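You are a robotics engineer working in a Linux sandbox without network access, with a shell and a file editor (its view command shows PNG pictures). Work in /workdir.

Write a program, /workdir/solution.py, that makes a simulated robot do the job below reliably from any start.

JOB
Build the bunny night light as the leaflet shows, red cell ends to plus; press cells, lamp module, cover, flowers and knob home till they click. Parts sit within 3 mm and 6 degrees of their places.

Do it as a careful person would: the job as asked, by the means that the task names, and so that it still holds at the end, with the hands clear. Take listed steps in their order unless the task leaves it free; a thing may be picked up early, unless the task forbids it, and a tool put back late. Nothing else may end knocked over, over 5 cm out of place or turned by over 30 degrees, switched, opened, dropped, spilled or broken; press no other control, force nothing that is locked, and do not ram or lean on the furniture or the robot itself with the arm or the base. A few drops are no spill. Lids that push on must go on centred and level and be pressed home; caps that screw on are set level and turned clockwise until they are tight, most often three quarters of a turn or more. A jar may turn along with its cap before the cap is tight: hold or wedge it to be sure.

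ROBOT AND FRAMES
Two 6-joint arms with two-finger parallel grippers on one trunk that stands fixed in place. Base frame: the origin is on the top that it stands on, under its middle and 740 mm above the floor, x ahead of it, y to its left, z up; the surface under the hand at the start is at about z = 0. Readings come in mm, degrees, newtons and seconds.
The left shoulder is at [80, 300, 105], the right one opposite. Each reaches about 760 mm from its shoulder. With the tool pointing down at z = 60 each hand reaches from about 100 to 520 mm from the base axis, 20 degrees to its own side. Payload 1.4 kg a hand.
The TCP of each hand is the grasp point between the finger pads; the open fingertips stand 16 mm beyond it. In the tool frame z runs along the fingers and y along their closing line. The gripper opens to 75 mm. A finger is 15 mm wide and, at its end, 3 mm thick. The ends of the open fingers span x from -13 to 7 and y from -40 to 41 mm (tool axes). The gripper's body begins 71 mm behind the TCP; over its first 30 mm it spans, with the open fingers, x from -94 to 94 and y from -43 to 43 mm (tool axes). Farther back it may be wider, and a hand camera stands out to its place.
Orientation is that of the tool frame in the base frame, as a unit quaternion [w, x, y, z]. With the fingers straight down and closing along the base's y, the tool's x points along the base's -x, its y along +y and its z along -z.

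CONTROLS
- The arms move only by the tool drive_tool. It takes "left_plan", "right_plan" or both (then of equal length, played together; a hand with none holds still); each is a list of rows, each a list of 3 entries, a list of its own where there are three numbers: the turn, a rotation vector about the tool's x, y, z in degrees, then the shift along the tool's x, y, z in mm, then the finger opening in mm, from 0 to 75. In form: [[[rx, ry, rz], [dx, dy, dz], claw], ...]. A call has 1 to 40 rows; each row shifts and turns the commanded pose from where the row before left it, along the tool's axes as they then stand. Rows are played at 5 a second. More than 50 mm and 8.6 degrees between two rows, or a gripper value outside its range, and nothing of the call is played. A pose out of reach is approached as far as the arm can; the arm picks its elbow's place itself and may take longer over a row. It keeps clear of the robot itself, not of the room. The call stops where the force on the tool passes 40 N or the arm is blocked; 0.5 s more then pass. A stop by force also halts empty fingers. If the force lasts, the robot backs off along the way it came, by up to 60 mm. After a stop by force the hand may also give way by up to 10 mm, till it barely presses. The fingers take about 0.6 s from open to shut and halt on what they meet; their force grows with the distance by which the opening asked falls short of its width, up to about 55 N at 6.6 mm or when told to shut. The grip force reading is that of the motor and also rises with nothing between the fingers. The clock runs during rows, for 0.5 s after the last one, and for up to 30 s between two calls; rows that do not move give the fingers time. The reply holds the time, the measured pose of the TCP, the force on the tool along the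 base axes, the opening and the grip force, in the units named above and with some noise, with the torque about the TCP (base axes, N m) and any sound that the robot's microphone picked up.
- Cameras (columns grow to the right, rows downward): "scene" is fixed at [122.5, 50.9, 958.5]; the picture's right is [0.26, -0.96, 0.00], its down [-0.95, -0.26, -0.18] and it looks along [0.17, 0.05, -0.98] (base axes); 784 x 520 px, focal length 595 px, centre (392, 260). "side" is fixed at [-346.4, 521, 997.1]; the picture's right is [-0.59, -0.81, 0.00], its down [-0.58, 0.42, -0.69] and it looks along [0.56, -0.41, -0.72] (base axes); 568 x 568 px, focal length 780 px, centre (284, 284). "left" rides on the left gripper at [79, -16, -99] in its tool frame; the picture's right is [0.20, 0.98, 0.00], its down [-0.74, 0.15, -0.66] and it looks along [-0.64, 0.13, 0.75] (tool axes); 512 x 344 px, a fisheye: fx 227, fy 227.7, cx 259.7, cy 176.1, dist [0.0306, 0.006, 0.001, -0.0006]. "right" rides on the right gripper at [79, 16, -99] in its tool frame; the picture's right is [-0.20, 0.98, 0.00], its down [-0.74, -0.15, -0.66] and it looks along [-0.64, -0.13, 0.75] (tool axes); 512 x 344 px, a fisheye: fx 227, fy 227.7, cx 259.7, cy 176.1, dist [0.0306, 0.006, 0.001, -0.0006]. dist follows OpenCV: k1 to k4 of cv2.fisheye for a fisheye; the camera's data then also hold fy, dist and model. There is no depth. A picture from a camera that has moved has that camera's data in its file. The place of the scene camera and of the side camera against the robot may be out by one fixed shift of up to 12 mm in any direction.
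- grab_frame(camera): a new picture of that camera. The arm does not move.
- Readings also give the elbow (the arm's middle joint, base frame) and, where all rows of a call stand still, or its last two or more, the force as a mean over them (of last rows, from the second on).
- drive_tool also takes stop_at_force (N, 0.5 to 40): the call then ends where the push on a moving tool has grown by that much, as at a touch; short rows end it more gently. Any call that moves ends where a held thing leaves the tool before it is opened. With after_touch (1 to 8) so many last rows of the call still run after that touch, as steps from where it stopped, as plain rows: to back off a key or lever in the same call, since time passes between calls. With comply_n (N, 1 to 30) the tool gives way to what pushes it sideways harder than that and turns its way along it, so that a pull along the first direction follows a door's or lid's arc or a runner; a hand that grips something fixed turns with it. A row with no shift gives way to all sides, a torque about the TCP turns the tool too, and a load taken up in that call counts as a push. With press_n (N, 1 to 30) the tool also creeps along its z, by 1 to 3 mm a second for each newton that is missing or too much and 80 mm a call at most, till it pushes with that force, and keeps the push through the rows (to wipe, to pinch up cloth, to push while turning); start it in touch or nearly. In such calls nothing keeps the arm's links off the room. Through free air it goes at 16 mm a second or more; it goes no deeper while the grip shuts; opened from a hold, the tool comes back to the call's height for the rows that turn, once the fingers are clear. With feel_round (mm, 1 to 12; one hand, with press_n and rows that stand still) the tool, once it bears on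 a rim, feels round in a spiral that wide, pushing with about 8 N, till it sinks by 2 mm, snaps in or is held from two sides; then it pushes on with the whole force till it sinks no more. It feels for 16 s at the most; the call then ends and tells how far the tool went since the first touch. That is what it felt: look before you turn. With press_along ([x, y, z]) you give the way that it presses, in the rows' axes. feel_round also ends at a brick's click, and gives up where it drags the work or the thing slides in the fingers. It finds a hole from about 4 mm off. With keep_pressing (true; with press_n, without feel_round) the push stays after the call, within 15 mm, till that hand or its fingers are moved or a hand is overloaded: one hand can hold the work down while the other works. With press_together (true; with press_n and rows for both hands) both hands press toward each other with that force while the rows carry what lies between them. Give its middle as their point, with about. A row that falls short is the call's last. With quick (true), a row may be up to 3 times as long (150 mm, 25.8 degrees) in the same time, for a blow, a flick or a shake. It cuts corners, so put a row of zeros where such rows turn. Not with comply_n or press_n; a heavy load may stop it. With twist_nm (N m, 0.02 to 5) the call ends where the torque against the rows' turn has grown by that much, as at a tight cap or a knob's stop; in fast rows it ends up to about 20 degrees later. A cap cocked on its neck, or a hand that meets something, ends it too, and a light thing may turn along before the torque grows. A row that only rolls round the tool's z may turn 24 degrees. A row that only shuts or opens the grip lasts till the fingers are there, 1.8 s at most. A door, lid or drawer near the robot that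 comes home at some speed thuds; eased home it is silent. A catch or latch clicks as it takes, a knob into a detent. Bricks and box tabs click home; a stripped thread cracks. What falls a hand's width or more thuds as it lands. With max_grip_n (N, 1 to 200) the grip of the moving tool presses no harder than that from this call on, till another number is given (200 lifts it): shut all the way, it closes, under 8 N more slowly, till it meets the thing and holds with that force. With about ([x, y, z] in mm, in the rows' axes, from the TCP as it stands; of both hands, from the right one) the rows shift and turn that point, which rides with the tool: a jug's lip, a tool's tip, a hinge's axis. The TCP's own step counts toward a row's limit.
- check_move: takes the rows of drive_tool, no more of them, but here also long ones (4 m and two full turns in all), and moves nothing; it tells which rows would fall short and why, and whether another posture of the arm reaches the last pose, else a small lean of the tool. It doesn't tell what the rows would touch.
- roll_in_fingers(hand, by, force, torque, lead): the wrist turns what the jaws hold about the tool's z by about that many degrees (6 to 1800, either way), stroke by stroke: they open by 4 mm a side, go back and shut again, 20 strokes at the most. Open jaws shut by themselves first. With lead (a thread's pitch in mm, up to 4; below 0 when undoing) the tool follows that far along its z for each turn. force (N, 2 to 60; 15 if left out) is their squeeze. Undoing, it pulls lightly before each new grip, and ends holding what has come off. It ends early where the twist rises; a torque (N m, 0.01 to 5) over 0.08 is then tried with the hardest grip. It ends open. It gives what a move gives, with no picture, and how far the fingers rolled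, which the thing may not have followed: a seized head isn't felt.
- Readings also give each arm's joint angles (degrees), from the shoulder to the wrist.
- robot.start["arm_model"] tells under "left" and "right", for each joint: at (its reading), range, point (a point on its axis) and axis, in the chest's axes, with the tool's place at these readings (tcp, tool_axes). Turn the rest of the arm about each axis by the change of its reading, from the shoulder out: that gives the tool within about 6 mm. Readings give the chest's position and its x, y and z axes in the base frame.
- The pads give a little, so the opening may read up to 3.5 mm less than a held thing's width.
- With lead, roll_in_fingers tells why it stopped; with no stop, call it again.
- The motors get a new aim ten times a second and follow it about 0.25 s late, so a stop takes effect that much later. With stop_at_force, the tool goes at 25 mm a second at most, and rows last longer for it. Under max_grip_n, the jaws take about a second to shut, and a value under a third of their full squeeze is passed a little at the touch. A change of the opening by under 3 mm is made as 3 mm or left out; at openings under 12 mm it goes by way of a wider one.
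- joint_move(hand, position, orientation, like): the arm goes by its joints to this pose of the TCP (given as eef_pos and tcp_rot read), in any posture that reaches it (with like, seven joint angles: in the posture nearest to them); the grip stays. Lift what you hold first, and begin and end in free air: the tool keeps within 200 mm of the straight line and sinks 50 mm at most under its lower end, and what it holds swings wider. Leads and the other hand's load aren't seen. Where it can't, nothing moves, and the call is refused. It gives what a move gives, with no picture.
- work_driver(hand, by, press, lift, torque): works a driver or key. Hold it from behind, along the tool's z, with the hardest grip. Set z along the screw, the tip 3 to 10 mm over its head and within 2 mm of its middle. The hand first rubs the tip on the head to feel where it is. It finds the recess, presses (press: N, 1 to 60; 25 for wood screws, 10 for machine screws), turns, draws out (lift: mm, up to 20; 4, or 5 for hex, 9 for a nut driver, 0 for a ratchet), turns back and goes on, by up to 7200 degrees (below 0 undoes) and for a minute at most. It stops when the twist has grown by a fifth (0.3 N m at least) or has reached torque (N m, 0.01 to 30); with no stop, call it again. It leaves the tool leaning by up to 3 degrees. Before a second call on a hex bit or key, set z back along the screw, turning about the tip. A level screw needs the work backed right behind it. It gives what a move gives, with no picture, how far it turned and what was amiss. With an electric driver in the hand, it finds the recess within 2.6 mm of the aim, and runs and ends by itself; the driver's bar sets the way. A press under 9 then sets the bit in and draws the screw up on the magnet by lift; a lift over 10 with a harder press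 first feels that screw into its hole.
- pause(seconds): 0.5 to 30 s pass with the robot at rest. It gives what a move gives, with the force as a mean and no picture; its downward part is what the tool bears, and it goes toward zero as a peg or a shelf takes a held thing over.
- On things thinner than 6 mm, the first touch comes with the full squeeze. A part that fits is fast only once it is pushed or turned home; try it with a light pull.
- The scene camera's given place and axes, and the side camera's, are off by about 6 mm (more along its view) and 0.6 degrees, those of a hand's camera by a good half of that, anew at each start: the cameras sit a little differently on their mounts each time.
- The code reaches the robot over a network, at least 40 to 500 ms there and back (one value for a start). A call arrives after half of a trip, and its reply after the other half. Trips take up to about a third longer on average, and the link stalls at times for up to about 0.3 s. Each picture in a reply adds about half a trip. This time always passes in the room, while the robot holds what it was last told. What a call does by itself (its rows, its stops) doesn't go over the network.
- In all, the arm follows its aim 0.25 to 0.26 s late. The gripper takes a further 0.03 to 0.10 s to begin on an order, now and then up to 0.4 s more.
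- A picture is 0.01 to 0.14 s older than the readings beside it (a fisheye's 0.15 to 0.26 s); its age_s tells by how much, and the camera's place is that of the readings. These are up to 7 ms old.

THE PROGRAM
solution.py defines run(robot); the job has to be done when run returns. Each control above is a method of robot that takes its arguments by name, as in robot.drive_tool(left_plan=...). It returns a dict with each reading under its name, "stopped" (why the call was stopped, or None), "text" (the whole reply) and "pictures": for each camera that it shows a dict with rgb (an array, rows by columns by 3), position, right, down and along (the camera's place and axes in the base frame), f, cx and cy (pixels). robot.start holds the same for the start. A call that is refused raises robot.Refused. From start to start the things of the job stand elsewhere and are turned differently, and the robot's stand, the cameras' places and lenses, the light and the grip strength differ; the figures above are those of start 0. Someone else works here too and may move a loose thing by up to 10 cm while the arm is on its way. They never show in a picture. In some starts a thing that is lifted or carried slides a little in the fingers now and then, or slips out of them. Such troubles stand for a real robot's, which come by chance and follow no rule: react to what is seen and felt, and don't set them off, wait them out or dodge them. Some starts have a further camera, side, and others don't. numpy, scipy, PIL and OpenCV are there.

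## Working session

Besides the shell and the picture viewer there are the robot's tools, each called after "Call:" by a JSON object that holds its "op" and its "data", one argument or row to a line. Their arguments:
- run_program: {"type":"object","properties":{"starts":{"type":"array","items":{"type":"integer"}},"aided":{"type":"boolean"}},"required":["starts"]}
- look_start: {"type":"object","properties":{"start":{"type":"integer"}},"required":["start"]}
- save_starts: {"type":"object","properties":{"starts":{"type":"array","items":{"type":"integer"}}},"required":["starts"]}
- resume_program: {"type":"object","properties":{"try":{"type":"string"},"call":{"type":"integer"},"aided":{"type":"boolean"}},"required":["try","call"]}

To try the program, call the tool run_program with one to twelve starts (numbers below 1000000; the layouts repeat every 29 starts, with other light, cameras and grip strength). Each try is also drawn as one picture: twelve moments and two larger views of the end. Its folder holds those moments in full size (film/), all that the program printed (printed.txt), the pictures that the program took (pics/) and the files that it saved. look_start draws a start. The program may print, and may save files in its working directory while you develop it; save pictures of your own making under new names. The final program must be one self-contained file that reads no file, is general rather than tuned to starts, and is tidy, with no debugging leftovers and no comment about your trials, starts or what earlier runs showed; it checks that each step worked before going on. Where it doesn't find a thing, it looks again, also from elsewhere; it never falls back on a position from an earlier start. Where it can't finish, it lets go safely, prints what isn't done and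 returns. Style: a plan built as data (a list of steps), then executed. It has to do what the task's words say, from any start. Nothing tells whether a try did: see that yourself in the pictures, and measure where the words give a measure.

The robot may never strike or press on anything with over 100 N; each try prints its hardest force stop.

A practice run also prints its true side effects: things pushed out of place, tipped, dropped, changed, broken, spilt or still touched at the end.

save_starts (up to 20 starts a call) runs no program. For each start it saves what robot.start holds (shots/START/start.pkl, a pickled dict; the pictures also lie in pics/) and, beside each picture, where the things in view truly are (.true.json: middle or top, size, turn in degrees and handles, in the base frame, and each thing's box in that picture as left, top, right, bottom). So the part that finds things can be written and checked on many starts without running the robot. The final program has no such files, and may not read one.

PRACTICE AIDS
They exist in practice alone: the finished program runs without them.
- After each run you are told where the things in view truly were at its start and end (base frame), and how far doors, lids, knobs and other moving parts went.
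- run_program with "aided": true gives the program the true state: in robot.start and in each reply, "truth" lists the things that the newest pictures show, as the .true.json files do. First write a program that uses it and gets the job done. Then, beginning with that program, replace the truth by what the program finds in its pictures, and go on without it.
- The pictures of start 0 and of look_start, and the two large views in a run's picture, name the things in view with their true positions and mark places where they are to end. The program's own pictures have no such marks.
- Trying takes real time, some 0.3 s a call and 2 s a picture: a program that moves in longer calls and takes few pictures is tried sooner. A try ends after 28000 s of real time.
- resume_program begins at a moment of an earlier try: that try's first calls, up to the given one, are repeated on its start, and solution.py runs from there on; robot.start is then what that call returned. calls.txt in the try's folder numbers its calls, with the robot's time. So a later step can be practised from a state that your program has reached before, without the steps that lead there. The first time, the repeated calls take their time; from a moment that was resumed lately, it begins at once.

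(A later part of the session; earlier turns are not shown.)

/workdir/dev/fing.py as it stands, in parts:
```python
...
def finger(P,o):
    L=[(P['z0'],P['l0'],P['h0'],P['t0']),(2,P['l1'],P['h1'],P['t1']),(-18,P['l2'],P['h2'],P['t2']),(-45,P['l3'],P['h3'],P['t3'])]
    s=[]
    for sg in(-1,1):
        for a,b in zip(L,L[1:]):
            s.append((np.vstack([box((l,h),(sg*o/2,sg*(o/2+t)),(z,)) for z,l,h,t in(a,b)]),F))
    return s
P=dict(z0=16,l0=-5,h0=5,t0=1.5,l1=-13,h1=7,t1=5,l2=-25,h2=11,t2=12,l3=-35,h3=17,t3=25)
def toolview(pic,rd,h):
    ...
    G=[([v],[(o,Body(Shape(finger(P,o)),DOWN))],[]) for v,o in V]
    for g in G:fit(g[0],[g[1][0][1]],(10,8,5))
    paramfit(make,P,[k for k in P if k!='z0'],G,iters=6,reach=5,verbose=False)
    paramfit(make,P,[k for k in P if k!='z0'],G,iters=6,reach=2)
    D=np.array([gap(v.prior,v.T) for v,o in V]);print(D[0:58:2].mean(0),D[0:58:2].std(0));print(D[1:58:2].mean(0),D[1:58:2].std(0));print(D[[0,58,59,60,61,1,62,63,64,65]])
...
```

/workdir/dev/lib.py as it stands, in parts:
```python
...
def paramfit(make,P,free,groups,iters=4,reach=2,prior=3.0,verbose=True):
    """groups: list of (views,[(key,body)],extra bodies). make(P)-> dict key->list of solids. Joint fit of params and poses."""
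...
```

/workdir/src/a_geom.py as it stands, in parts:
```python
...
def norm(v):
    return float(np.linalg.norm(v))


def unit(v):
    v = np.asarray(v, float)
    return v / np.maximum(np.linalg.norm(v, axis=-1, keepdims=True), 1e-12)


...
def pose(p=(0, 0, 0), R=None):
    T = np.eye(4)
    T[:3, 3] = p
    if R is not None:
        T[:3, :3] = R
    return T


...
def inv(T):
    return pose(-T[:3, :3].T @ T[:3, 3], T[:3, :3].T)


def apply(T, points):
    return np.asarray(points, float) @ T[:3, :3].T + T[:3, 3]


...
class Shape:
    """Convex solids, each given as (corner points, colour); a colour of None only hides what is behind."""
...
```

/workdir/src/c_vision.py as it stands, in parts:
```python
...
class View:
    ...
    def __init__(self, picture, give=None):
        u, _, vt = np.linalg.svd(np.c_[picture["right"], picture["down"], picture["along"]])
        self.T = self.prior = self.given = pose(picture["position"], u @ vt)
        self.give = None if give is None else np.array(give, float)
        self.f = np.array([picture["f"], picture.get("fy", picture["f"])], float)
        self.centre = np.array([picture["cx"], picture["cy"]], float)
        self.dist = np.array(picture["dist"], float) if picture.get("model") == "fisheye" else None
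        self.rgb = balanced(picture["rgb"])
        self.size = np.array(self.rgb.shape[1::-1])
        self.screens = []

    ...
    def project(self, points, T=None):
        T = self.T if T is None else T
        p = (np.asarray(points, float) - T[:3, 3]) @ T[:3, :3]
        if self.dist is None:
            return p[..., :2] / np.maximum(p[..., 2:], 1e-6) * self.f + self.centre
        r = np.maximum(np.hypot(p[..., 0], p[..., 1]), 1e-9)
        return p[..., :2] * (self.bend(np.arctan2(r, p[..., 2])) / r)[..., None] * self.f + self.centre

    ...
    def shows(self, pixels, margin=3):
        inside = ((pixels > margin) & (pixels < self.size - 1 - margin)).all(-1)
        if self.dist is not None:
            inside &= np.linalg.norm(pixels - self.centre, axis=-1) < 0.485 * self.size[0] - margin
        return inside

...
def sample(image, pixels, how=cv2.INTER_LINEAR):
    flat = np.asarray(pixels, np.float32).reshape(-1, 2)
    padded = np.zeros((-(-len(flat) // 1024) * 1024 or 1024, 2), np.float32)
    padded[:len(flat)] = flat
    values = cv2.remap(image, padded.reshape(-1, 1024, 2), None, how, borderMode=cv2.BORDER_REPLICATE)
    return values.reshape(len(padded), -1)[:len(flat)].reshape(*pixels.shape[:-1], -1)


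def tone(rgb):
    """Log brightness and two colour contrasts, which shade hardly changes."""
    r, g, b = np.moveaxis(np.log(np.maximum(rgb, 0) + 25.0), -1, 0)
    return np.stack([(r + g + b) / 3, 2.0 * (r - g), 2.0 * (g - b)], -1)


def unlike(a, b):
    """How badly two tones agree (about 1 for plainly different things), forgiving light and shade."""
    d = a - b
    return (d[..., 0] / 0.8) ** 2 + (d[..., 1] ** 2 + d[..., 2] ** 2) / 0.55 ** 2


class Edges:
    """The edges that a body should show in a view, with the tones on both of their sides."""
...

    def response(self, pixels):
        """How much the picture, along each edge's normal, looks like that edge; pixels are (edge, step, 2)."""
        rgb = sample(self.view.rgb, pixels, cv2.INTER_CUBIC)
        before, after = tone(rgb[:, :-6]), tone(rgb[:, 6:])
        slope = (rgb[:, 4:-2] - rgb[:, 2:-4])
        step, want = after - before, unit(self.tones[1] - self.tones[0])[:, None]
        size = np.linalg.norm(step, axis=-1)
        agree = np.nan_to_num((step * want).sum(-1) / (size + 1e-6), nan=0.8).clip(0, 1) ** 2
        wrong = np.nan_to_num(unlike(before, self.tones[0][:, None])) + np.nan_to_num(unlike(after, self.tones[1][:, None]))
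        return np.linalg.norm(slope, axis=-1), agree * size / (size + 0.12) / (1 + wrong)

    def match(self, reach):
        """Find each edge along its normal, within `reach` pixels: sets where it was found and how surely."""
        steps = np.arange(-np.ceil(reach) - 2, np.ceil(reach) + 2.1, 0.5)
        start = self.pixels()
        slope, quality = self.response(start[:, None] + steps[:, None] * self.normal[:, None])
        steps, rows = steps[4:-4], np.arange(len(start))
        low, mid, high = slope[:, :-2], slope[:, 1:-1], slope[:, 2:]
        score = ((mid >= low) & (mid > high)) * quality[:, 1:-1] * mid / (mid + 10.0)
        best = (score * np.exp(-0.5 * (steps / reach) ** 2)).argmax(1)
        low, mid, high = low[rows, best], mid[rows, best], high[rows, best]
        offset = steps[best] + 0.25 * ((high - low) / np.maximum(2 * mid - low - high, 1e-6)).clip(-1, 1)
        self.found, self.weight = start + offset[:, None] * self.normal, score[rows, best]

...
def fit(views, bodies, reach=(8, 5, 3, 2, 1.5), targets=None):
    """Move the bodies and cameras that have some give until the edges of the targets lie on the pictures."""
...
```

View /workdir/dev/v.png

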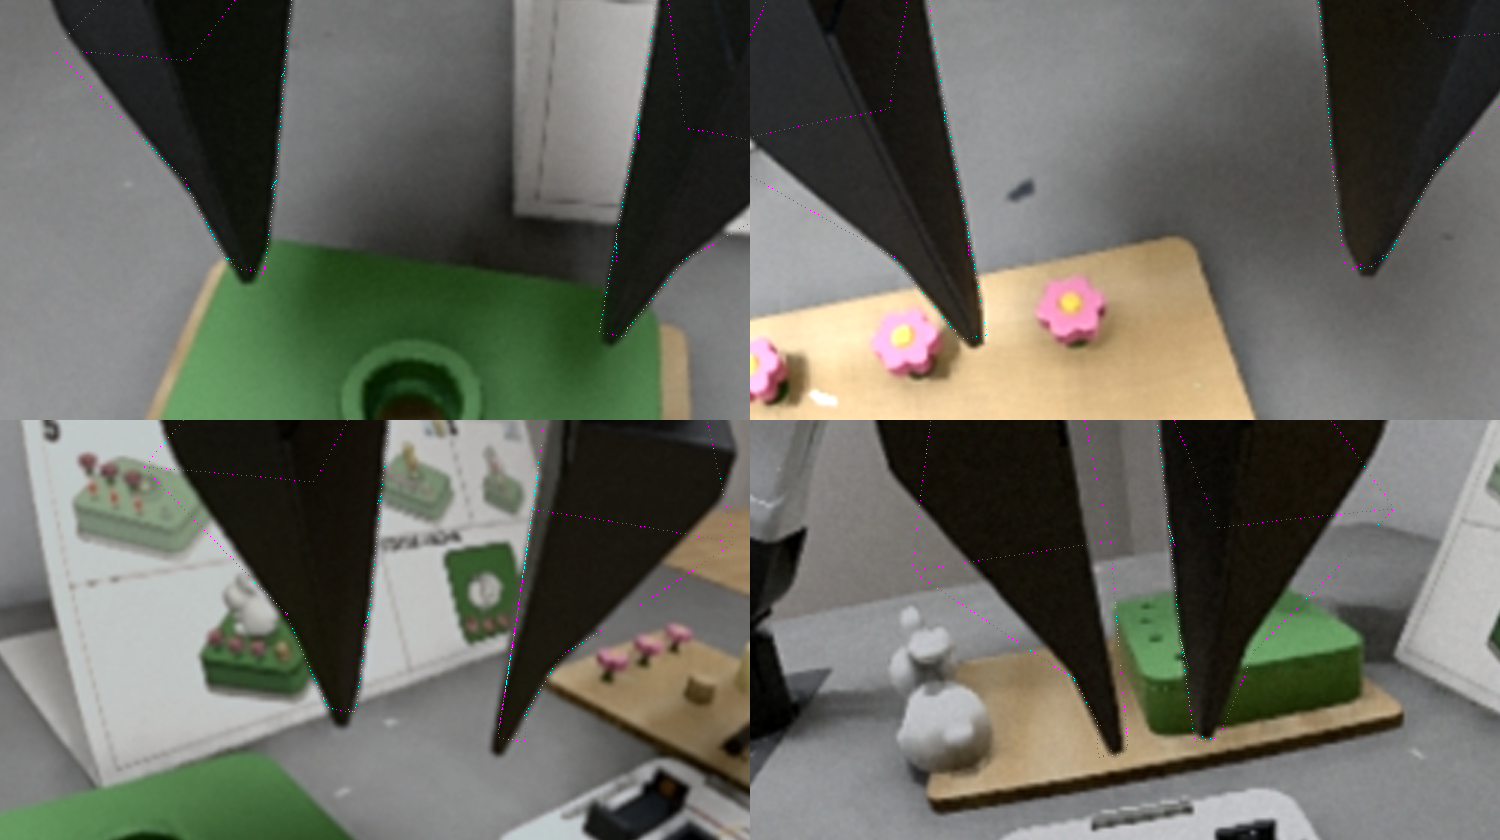

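```bash
cd /workdir; python3 - <<'E'
p='src/c_vision.py';s=open(p).read()
s=s.replace('''        self.size = np.array(self.rgb.shape[1::-1])
''','''        self.tones = tone(cv2.GaussianBlur(self.rgb, (0, 0), 0.8)).astype(np.float32)
        self.size = np.array(self.rgb.shape[1::-1])
''')
old=s[s.index('    def response(self'):s.index('    def match(self')]
s=s.replace(old,'''    def likeness(self, before, after):
        """How much the tones on both sides, given as (edge, try, 3), look like those of each edge."""
        step, want = after - before, unit(self.tones[1] - self.tones[0])[:, None]
        size = np.linalg.norm(step, axis=-1)
        agree = np.nan_to_num((step * want).sum(-1) / (size + 1e-6), nan=0.8).clip(0, 1) ** 2
        wrong = sum(np.nan_to_num(unlike(seen, due[:, None])) for seen, due in zip((before, after), self.tones))
        return agree * size / (size + 0.12) / (1 + wrong)

    def scan(self, shifts, most=160, side=1.6):
        """How well the picture shows the body at each of these shifts from its pose."""
        every = slice(None, None, len(self.points) // most + 1)
        self.points, self.normal, self.tones = self.points[every], self.normal[every], self.tones[:, every]
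        scores = []
        for some in np.array_split(shifts, len(shifts) // 2000 + 1):
            pixels = self.view.project(apply(self.body.T, self.points)[:, None] + some)
            sides = (sample(self.view.tones, pixels + s * self.normal[:, None]) for s in (-side, side))
            scores.append(np.where(self.view.shows(pixels), self.likeness(*sides), 0.05).mean(0))
        return np.concatenate(scores)

''')
s=s.replace('''        slope, quality = self.response(start[:, None] + steps[:, None] * self.normal[:, None])
''','''        rgb = sample(self.view.rgb, start[:, None] + steps[:, None] * self.normal[:, None], cv2.INTER_CUBIC)
        slope = np.linalg.norm(rgb[:, 4:-2] - rgb[:, 2:-4], axis=-1)
        quality = self.likeness(tone(rgb[:, :-6]), tone(rgb[:, 6:]))
''')
s+='''

def lattice(radius, step, u=(1, 0, 0), v=(0, 1, 0)):
    """Shifts that fill a disc in the plane of u and v."""
    k = np.arange(-int(radius / step), int(radius / step) + 1) * step
    a, b = (g.ravel() for g in np.meshgrid(k, k))
    return (np.outer(a, u) + np.outer(b, v))[np.hypot(a, b) <= radius]


def search(view, body, bodies, poses, shifts, keep=1):
    """Try the body at every pose with every shift: the best (score, pose) pairs, best first."""
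    home, found = body.T, []
    for body.T in poses:
        edges = Edges(view, body, bodies, 2.0)
        if len(edges.points) >= 8:
            scores = edges.scan(shifts)
            for _ in range(keep):
                k = scores.argmax()
                found.append((float(scores[k]), pose(shifts[k]) @ body.T))
                scores = np.where(np.linalg.norm(shifts - shifts[k], axis=1) < 12, -1, scores)
    body.T = home
    return sorted(found, key=lambda f: -f[0])
'''
open(p,'w').write(s)
E
cd dev; python3 - <<'E'
s=open('fing.py').read()
s=s.replace("L=[(P['z0'],P['l0'],P['h0'],P['t0']),(2,P['l1'],P['h1'],P['t1']),(-18,P['l2'],P['h2'],P['t2']),(-45,P['l3'],P['h3'],P['t3'])]","L=[(16,P['l0'],P['h0'],P['t0']),(P['zk'],P['l0']+(P['l2']-P['l0'])*(16-P['zk'])/61,P['h1'],P['t1']),(-45,P['l2'],P['h2'],P['t2'])]")
s=s.replace("P=dict(z0=16,l0=-5,h0=5,t0=1.5,l1=-13,h1=7,t1=5,l2=-25,h2=11,t2=12,l3=-35,h3=17,t3=25)","P=dict(l0=-5,h0=5,t0=2,zk=-12,h1=10,t1=6,l2=-42,h2=14,t2=22)")
s=s.replace("for g in G:fit(g[0],[g[1][0][1]],(10,8,5))","""def init():
      for g in G:
        v=g[0][0];b=g[1][0][1];b.shape=Shape(finger(P,g[1][0][0]));v.T=v.prior
        sc,T=search(v,b,[b],[b.T],lattice(8,.6,v.T[:3,0],v.T[:3,1]))[0];v.T=b.T@inv(T)@v.T
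        fit([v],[b],(4,3,2))
    init()""")
s=s.replace("paramfit(make,P,[k for k in P if k!='z0'],G,iters=6,reach=5,verbose=False)","paramfit(make,P,['l2','t1','t2','zk'],G,iters=4,reach=4,verbose=False);init();paramfit(make,P,['l2','t1','t2','zk','t0','l0','h0'],G,iters=4,reach=2,verbose=False);init()")
s=s.replace("iters=6,reach=2)","iters=3,reach=1.5)")
open('fing.py','w').write(s)
E
python3 fing.py
```

```text
[15.0, 29.9, 45.1, 60.1, 75]
l2=-41.33(0.07), t1=7.00(0.06), t2=19.66(0.03), zk=-8.70(0.07)
l2=-41.55(0.08), t1=6.45(0.06), t2=18.51(0.04), zk=-6.51(0.09), t0=2.52(0.19), l0=-4.83(0.14), h0=4.41(0.15)
0 n 18655 mad 0.468 seen 0.464 step 3.23
1 n 18574 mad 0.469 seen 0.448 step 1.62
2 n 18558 mad 0.443 seen 0.458 step 0.43
l0=-7.85(0.28), h0=0.50(0.29), t0=2.79(0.20), zk=-6.26(0.12), h1=7.27(0.28), t1=5.18(0.11), l2=-45.32(0.26), h2=10.16(0.25), t2=18.53(0.05)
[-0.57  1.38 -1.67 -0.12  0.01  0.2 ] [2.61 1.46 2.07 0.14 0.09 0.08]
[-0.11  0.05 -2.75  0.12  0.06 -0.08] [2.04 1.89 2.23 0.14 0.09 0.09]
[[-1.84  1.96  2.   -0.24 -0.11  0.29]
 [-2.41  2.33 -0.33 -0.24  0.05  0.3 ]
 [-1.04  2.56  0.99 -0.44 -0.03  0.23]
 [ 1.48  3.15 -3.68 -0.17  0.03  0.12]
 [-0.21  2.1  -1.12  0.04  0.02 -0.01]
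 [ 0.73 -2.84 -3.55  0.04  0.1  -0.18]
 [ 2.24 -2.73 -3.5   0.01 -0.04 -0.2 ]
 [ 3.19 -2.74 -4.01  0.2   0.02 -0.27]
 [ 1.13 -2.36 -2.68  0.03  0.07 -0.26]
 [ 1.   -1.83 -1.47 -0.14  0.04  0.05]]
```

View /workdir/dev/v.png

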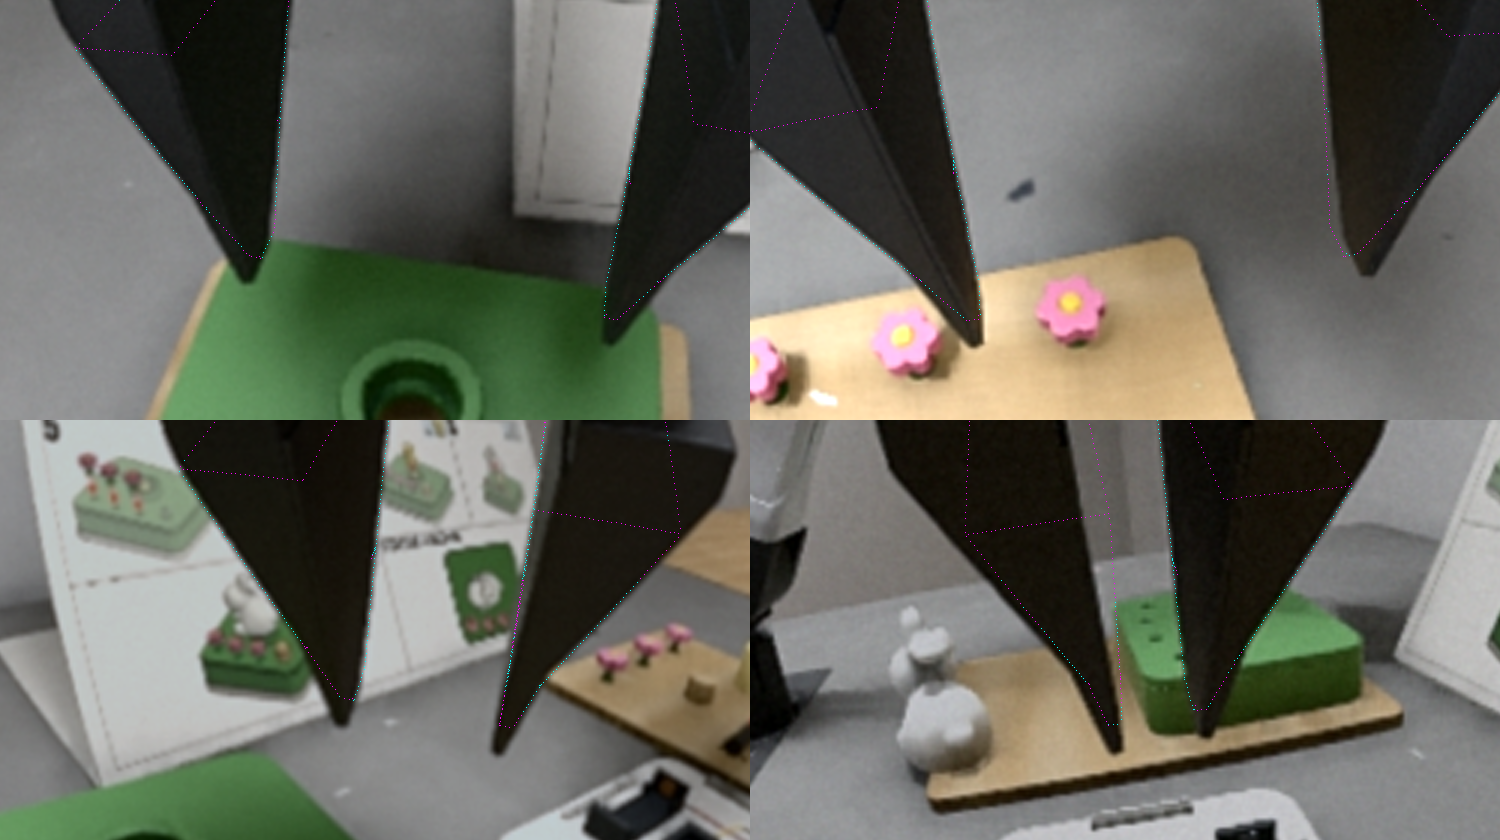

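```bash
cd /workdir && ls -la . src dev runs && cat src/a_geom.py
```

```text
.:
total 44
drwxr-xr-x  8 agent agent  4096 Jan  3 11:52 .
drwxr-xr-x 22 root  root   4096 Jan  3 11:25 ..
drwxr-xr-x  2 agent agent  4096 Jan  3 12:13 dev
drwxr-xr-x  2 agent agent  4096 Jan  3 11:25 pics
drwxr-xr-x  9 agent agent  4096 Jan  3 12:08 runs
drwxr-xr-x 31 agent agent  4096 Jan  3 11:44 shots
-rw-r--r--  1 agent agent 11023 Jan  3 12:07 solution.py
drwxr-xr-x  2 agent agent  4096 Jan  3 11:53 src
drwxr-xr-x  3 agent agent  4096 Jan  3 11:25 start0

dev:
total 20216
drwxr-xr-x 2 agent agent    4096 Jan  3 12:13 .
drwxr-xr-x 8 agent agent    4096 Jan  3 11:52 ..
-rw-r--r-- 1 agent agent    1076 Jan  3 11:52 base0.py
-rw-r--r-- 1 agent agent    1708 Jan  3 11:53 base1.pkl
-rw-r--r-- 1 agent agent    1153 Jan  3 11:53 base1.py
-rw-r--r-- 1 agent agent     309 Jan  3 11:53 base2.py
-rw-r--r-- 1 agent agent   16882 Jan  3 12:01 base3.pkl
-rw-r--r-- 1 agent agent    2310 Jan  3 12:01 base3.py
-rw-r--r-- 1 agent agent    1208 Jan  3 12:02 cal.py
-rw-r--r-- 1 agent agent     142 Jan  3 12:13 fing.pkl
-rw-r--r-- 1 agent agent    1941 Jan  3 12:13 fing.py
-rw-r--r-- 1 agent agent     466 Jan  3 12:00 fr.py
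-rw-r--r-- 1 agent agent     497 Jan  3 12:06 fr2.py
-rw-r--r-- 1 agent agent    2067 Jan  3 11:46 head0.py
-rw-r--r-- 1 agent agent    3189 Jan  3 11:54 head1.py
-rw-r--r-- 1 agent agent    2016 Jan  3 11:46 kin.py
-rw-r--r-- 1 agent agent     663 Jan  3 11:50 leaf.py
-rw-r--r-- 1 agent agent    5055 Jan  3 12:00 lib.py
-rw-r--r-- 1 agent agent 3637264 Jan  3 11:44 m0.png
-rw-r--r-- 1 agent agent 3691589 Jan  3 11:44 m1.png
-rw-r--r-- 1 agent agent 3537516 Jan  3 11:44 m2.png
-rw-r--r-- 1 agent agent 3692776 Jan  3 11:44 m3.png
-rw-r--r-- 1 agent agent 3068371 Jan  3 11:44 m4.png
-rw-r--r-- 1 agent agent     929 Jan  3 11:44 mont.py
-rw-r--r-- 1 agent agent     134 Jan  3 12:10 t.py
-rw-r--r-- 1 agent agent     443 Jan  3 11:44 tr.py
-rw-r--r-- 1 agent agent    1655 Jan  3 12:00 u.py
-rw-r--r-- 1 agent agent  971569 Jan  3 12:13 v.png
-rw-r--r-- 1 agent agent 1972813 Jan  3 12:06 v2.png

runs:
total 36
drwxr-xr-x 9 agent agent 4096 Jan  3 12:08 .
drwxr-xr-x 8 agent agent 4096 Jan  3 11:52 ..
drwxr-xr-x 4 agent agent 4096 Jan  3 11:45 003_start0
drwxr-xr-x 4 agent agent 4096 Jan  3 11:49 004_start0
drwxr-xr-x 4 agent agent 4096 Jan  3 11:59 005_start0
drwxr-xr-x 4 agent agent 4096 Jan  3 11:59 005_start12
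drwxr-xr-x 4 agent agent 4096 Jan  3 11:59 005_start9
drwxr-xr-x 4 agent agent 4096 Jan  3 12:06 006_start0
drwxr-xr-x 4 agent agent 4096 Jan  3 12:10 007_start0

src:
total 28
drwxr-xr-x 2 agent agent  4096 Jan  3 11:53 .
drwxr-xr-x 8 agent agent  4096 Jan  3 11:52 ..
-rw-r--r-- 1 agent agent  6634 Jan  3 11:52 a_geom.py
-rw-r--r-- 1 agent agent 12052 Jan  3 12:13 c_vision.py
import itertools

import cv2
import numpy as np
from scipy.spatial import ConvexHull

# ----------------------------------------------------------------------------
# Geometry. Poses are 4x4 matrices; lengths are in mm, angles in degrees.
# ----------------------------------------------------------------------------

UP = np.array([0.0, 0.0, 1.0])


def norm(v):
    return float(np.linalg.norm(v))


def unit(v):
    v = np.asarray(v, float)
    return v / np.maximum(np.linalg.norm(v, axis=-1, keepdims=True), 1e-12)


def wrap(angle, period=360.0):
    return (angle + period / 2) % period - period / 2


def rot(vector):
    """The rotation matrix of a rotation vector."""
    return cv2.Rodrigues(np.radians(np.asarray(vector, float)))[0]


def rotvec(R):
    """The rotation vector of a rotation matrix."""
    v = np.array([R[2, 1] - R[1, 2], R[0, 2] - R[2, 0], R[1, 0] - R[0, 1]]) / 2
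    s, c = norm(v), (np.trace(R[:3, :3]) - 1) / 2
    if s < 1e-4 and c < 0:
        return np.degrees(cv2.Rodrigues(np.ascontiguousarray(R[:3, :3]))[0].ravel())
    return np.degrees(v * (np.arctan2(s, c) / s if s > 1e-9 else 1.0))


def pose(p=(0, 0, 0), R=None):
    T = np.eye(4)
    T[:3, 3] = p
    if R is not None:
        T[:3, :3] = R
    return T


def shift(x=0.0, y=0.0, z=0.0):
    return pose((x, y, z))


def turn(x=0.0, y=0.0, z=0.0):
    return pose(R=rot((x, y, z)))


def inv(T):
    return pose(-T[:3, :3].T @ T[:3, 3], T[:3, :3].T)


def apply(T, points):
    return np.asarray(points, float) @ T[:3, :3].T + T[:3, 3]


def nudge(T, d):
    """T shifted by d[:3] and turned about its own origin by d[3:], both along the base axes."""
    return pose(T[:3, 3] + d[:3], rot(d[3:]) @ T[:3, :3])


def gap(A, B):
    """The nudge that takes A to B."""
    return np.r_[B[:3, 3] - A[:3, 3], rotvec(B[:3, :3] @ A[:3, :3].T)]


def yaw_of(T):
    return float(np.degrees(np.arctan2(T[1, 0] - T[0, 1], T[0, 0] + T[1, 1])))


def tilt_of(T):
    return float(np.degrees(np.arccos(np.clip(T[2, 2], -1, 1))))


def from_quaternion(q):
    w, v = q[0], np.array(q[1:], float)
    return rot(unit(v) * 2 * np.degrees(np.arctan2(norm(v), w)))


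# ----------------------------------------------------------------------------
# Shapes: every thing is a set of coloured convex solids.
# ----------------------------------------------------------------------------

def box(x, y, z):
    return np.array(list(itertools.product(x, y, z)), float)


def lathe(profile, x=0.0, y=0.0, n=24):
    """A solid of revolution about z, from (radius, height) pairs."""
    a = np.arange(n) * 2 * np.pi / n
    grow = 1 + (np.pi / n) ** 2 / 3
    return np.vstack([np.c_[x + grow * r * np.cos(a), y + grow * r * np.sin(a), np.full(n, z)]
                      for r, z in profile])


def rod(r, z0, z1, x=0.0, y=0.0, n=24):
    return lathe([(r, z0), (r, z1)], x, y, n)


def slab(hx, hy, r, z0, z1):
    """A plate with rounded corners."""
    a = np.radians(np.linspace(0, 90, 6))
    return np.array([(sx * (hx - r + r * np.cos(t)), sy * (hy - r + r * np.sin(t)), z)
                     for sx in (-1, 1) for sy in (-1, 1) for t in a for z in (z0, z1)])


def egg(centre, radii, lean=(0, 0, 0), n=160):
    k = np.arange(n) + 0.5
    z, a = 1 - 2 * k / n, k * np.pi * (3 - 5 ** 0.5)
    ball = np.c_[np.sqrt(1 - z * z) * np.cos(a), np.sqrt(1 - z * z) * np.sin(a), z] * (1 + 2.0 / n)
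    return ball * radii @ rot(lean).T + centre


def stroke(a, b, width, z0, z1):
    """A flat bar from a to b."""
    a, b = np.array(a, float), np.array(b, float)
    side = unit([a[1] - b[1], b[0] - a[0]]) * width / 2
    return np.array([(*(p + s * side), z) for p in (a, b) for s in (-1, 1) for z in (z0, z1)])


class Shape:
    """Convex solids, each given as (corner points, colour); a colour of None only hides what is behind."""

    def __init__(self, solids):
        self.solids, ends, faces, owner = [], [], [], []
        for k, (points, colour) in enumerate(solids):
            hull = ConvexHull(points)
            planes = hull.equations[np.unique(hull.equations.round(4), axis=0, return_index=True)[1]]
            centre = (points.min(0) + points.max(0)) / 2
            self.solids.append((planes, centre, np.linalg.norm(points - centre, axis=1).max(), colour))
            i, j = np.nonzero(hull.neighbors > np.arange(len(hull.simplices))[:, None])
            pair = np.stack([hull.equations[i], hull.equations[hull.neighbors[i, j]]], 1)
            real = (pair[:, 0, :3] * pair[:, 1, :3]).sum(1) < 1 - 1e-7
            ends.append(points[np.c_[hull.simplices[i, (j + 1) % 3], hull.simplices[i, (j + 2) % 3]]][real])
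            faces.append(pair[real])
            owner.append(np.full(real.sum(), k))
        self.ends, self.faces, self.owner = np.vstack(ends), np.vstack(faces), np.concatenate(owner)
        self.sharp = (self.faces[:, 0, :3] * self.faces[:, 1, :3]).sum(1) < 0.6
        self.points = np.vstack([points for points, _ in solids])

    def outline(self, eye, step):
        """Points, tangents and solids of the edges that face the eye, `step` radians apart."""
        front = self.faces[..., :3] @ eye + self.faces[..., 3] > 0
        keep = (front[:, 0] != front[:, 1]) | (front[:, 0] & self.sharp)
        a, b = self.ends[keep, 0], self.ends[keep, 1]
        length = np.linalg.norm(unit(b - eye) - unit(a - eye), axis=1) + 1e-12
        total = np.cumsum(length)
        s = np.arange(step / 2, total[-1], step)
        i = np.searchsorted(total, s)
        return b[i] + (a - b)[i] * ((total[i] - s) / length[i])[:, None], unit(b - a)[i], self.owner[keep][i]

    def cast(self, eye, rays):
        """For each ray: the distance to the first solid that it meets, that solid, and its normal there."""
        depth, which, normal = np.full(len(rays), np.inf), np.full(len(rays), -1), np.zeros((len(rays), 3))
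        for k, (planes, centre, radius, _) in enumerate(self.solids):
            along = rays @ (centre - eye)
            near = np.nonzero((norm(centre - eye) ** 2 - along ** 2 < radius ** 2) & (along > -radius))[0]
            if not len(near):
                continue
            slope = rays[near] @ planes[:, :3].T
            t = -(planes[:, :3] @ eye + planes[:, 3]) / np.where(slope == 0, 1e-12, slope)
            entries = np.where(slope < 0, t, -np.inf)
            face = entries.argmax(1)
            t_in = entries[np.arange(len(near)), face]
            hit = (t_in > 0) & (t_in < np.where(slope < 0, np.inf, t).min(1)) & (t_in < depth[near])
            depth[near[hit]], which[near[hit]], normal[near[hit]] = t_in[hit], k, planes[face[hit], :3]
        return depth, which, normal
```

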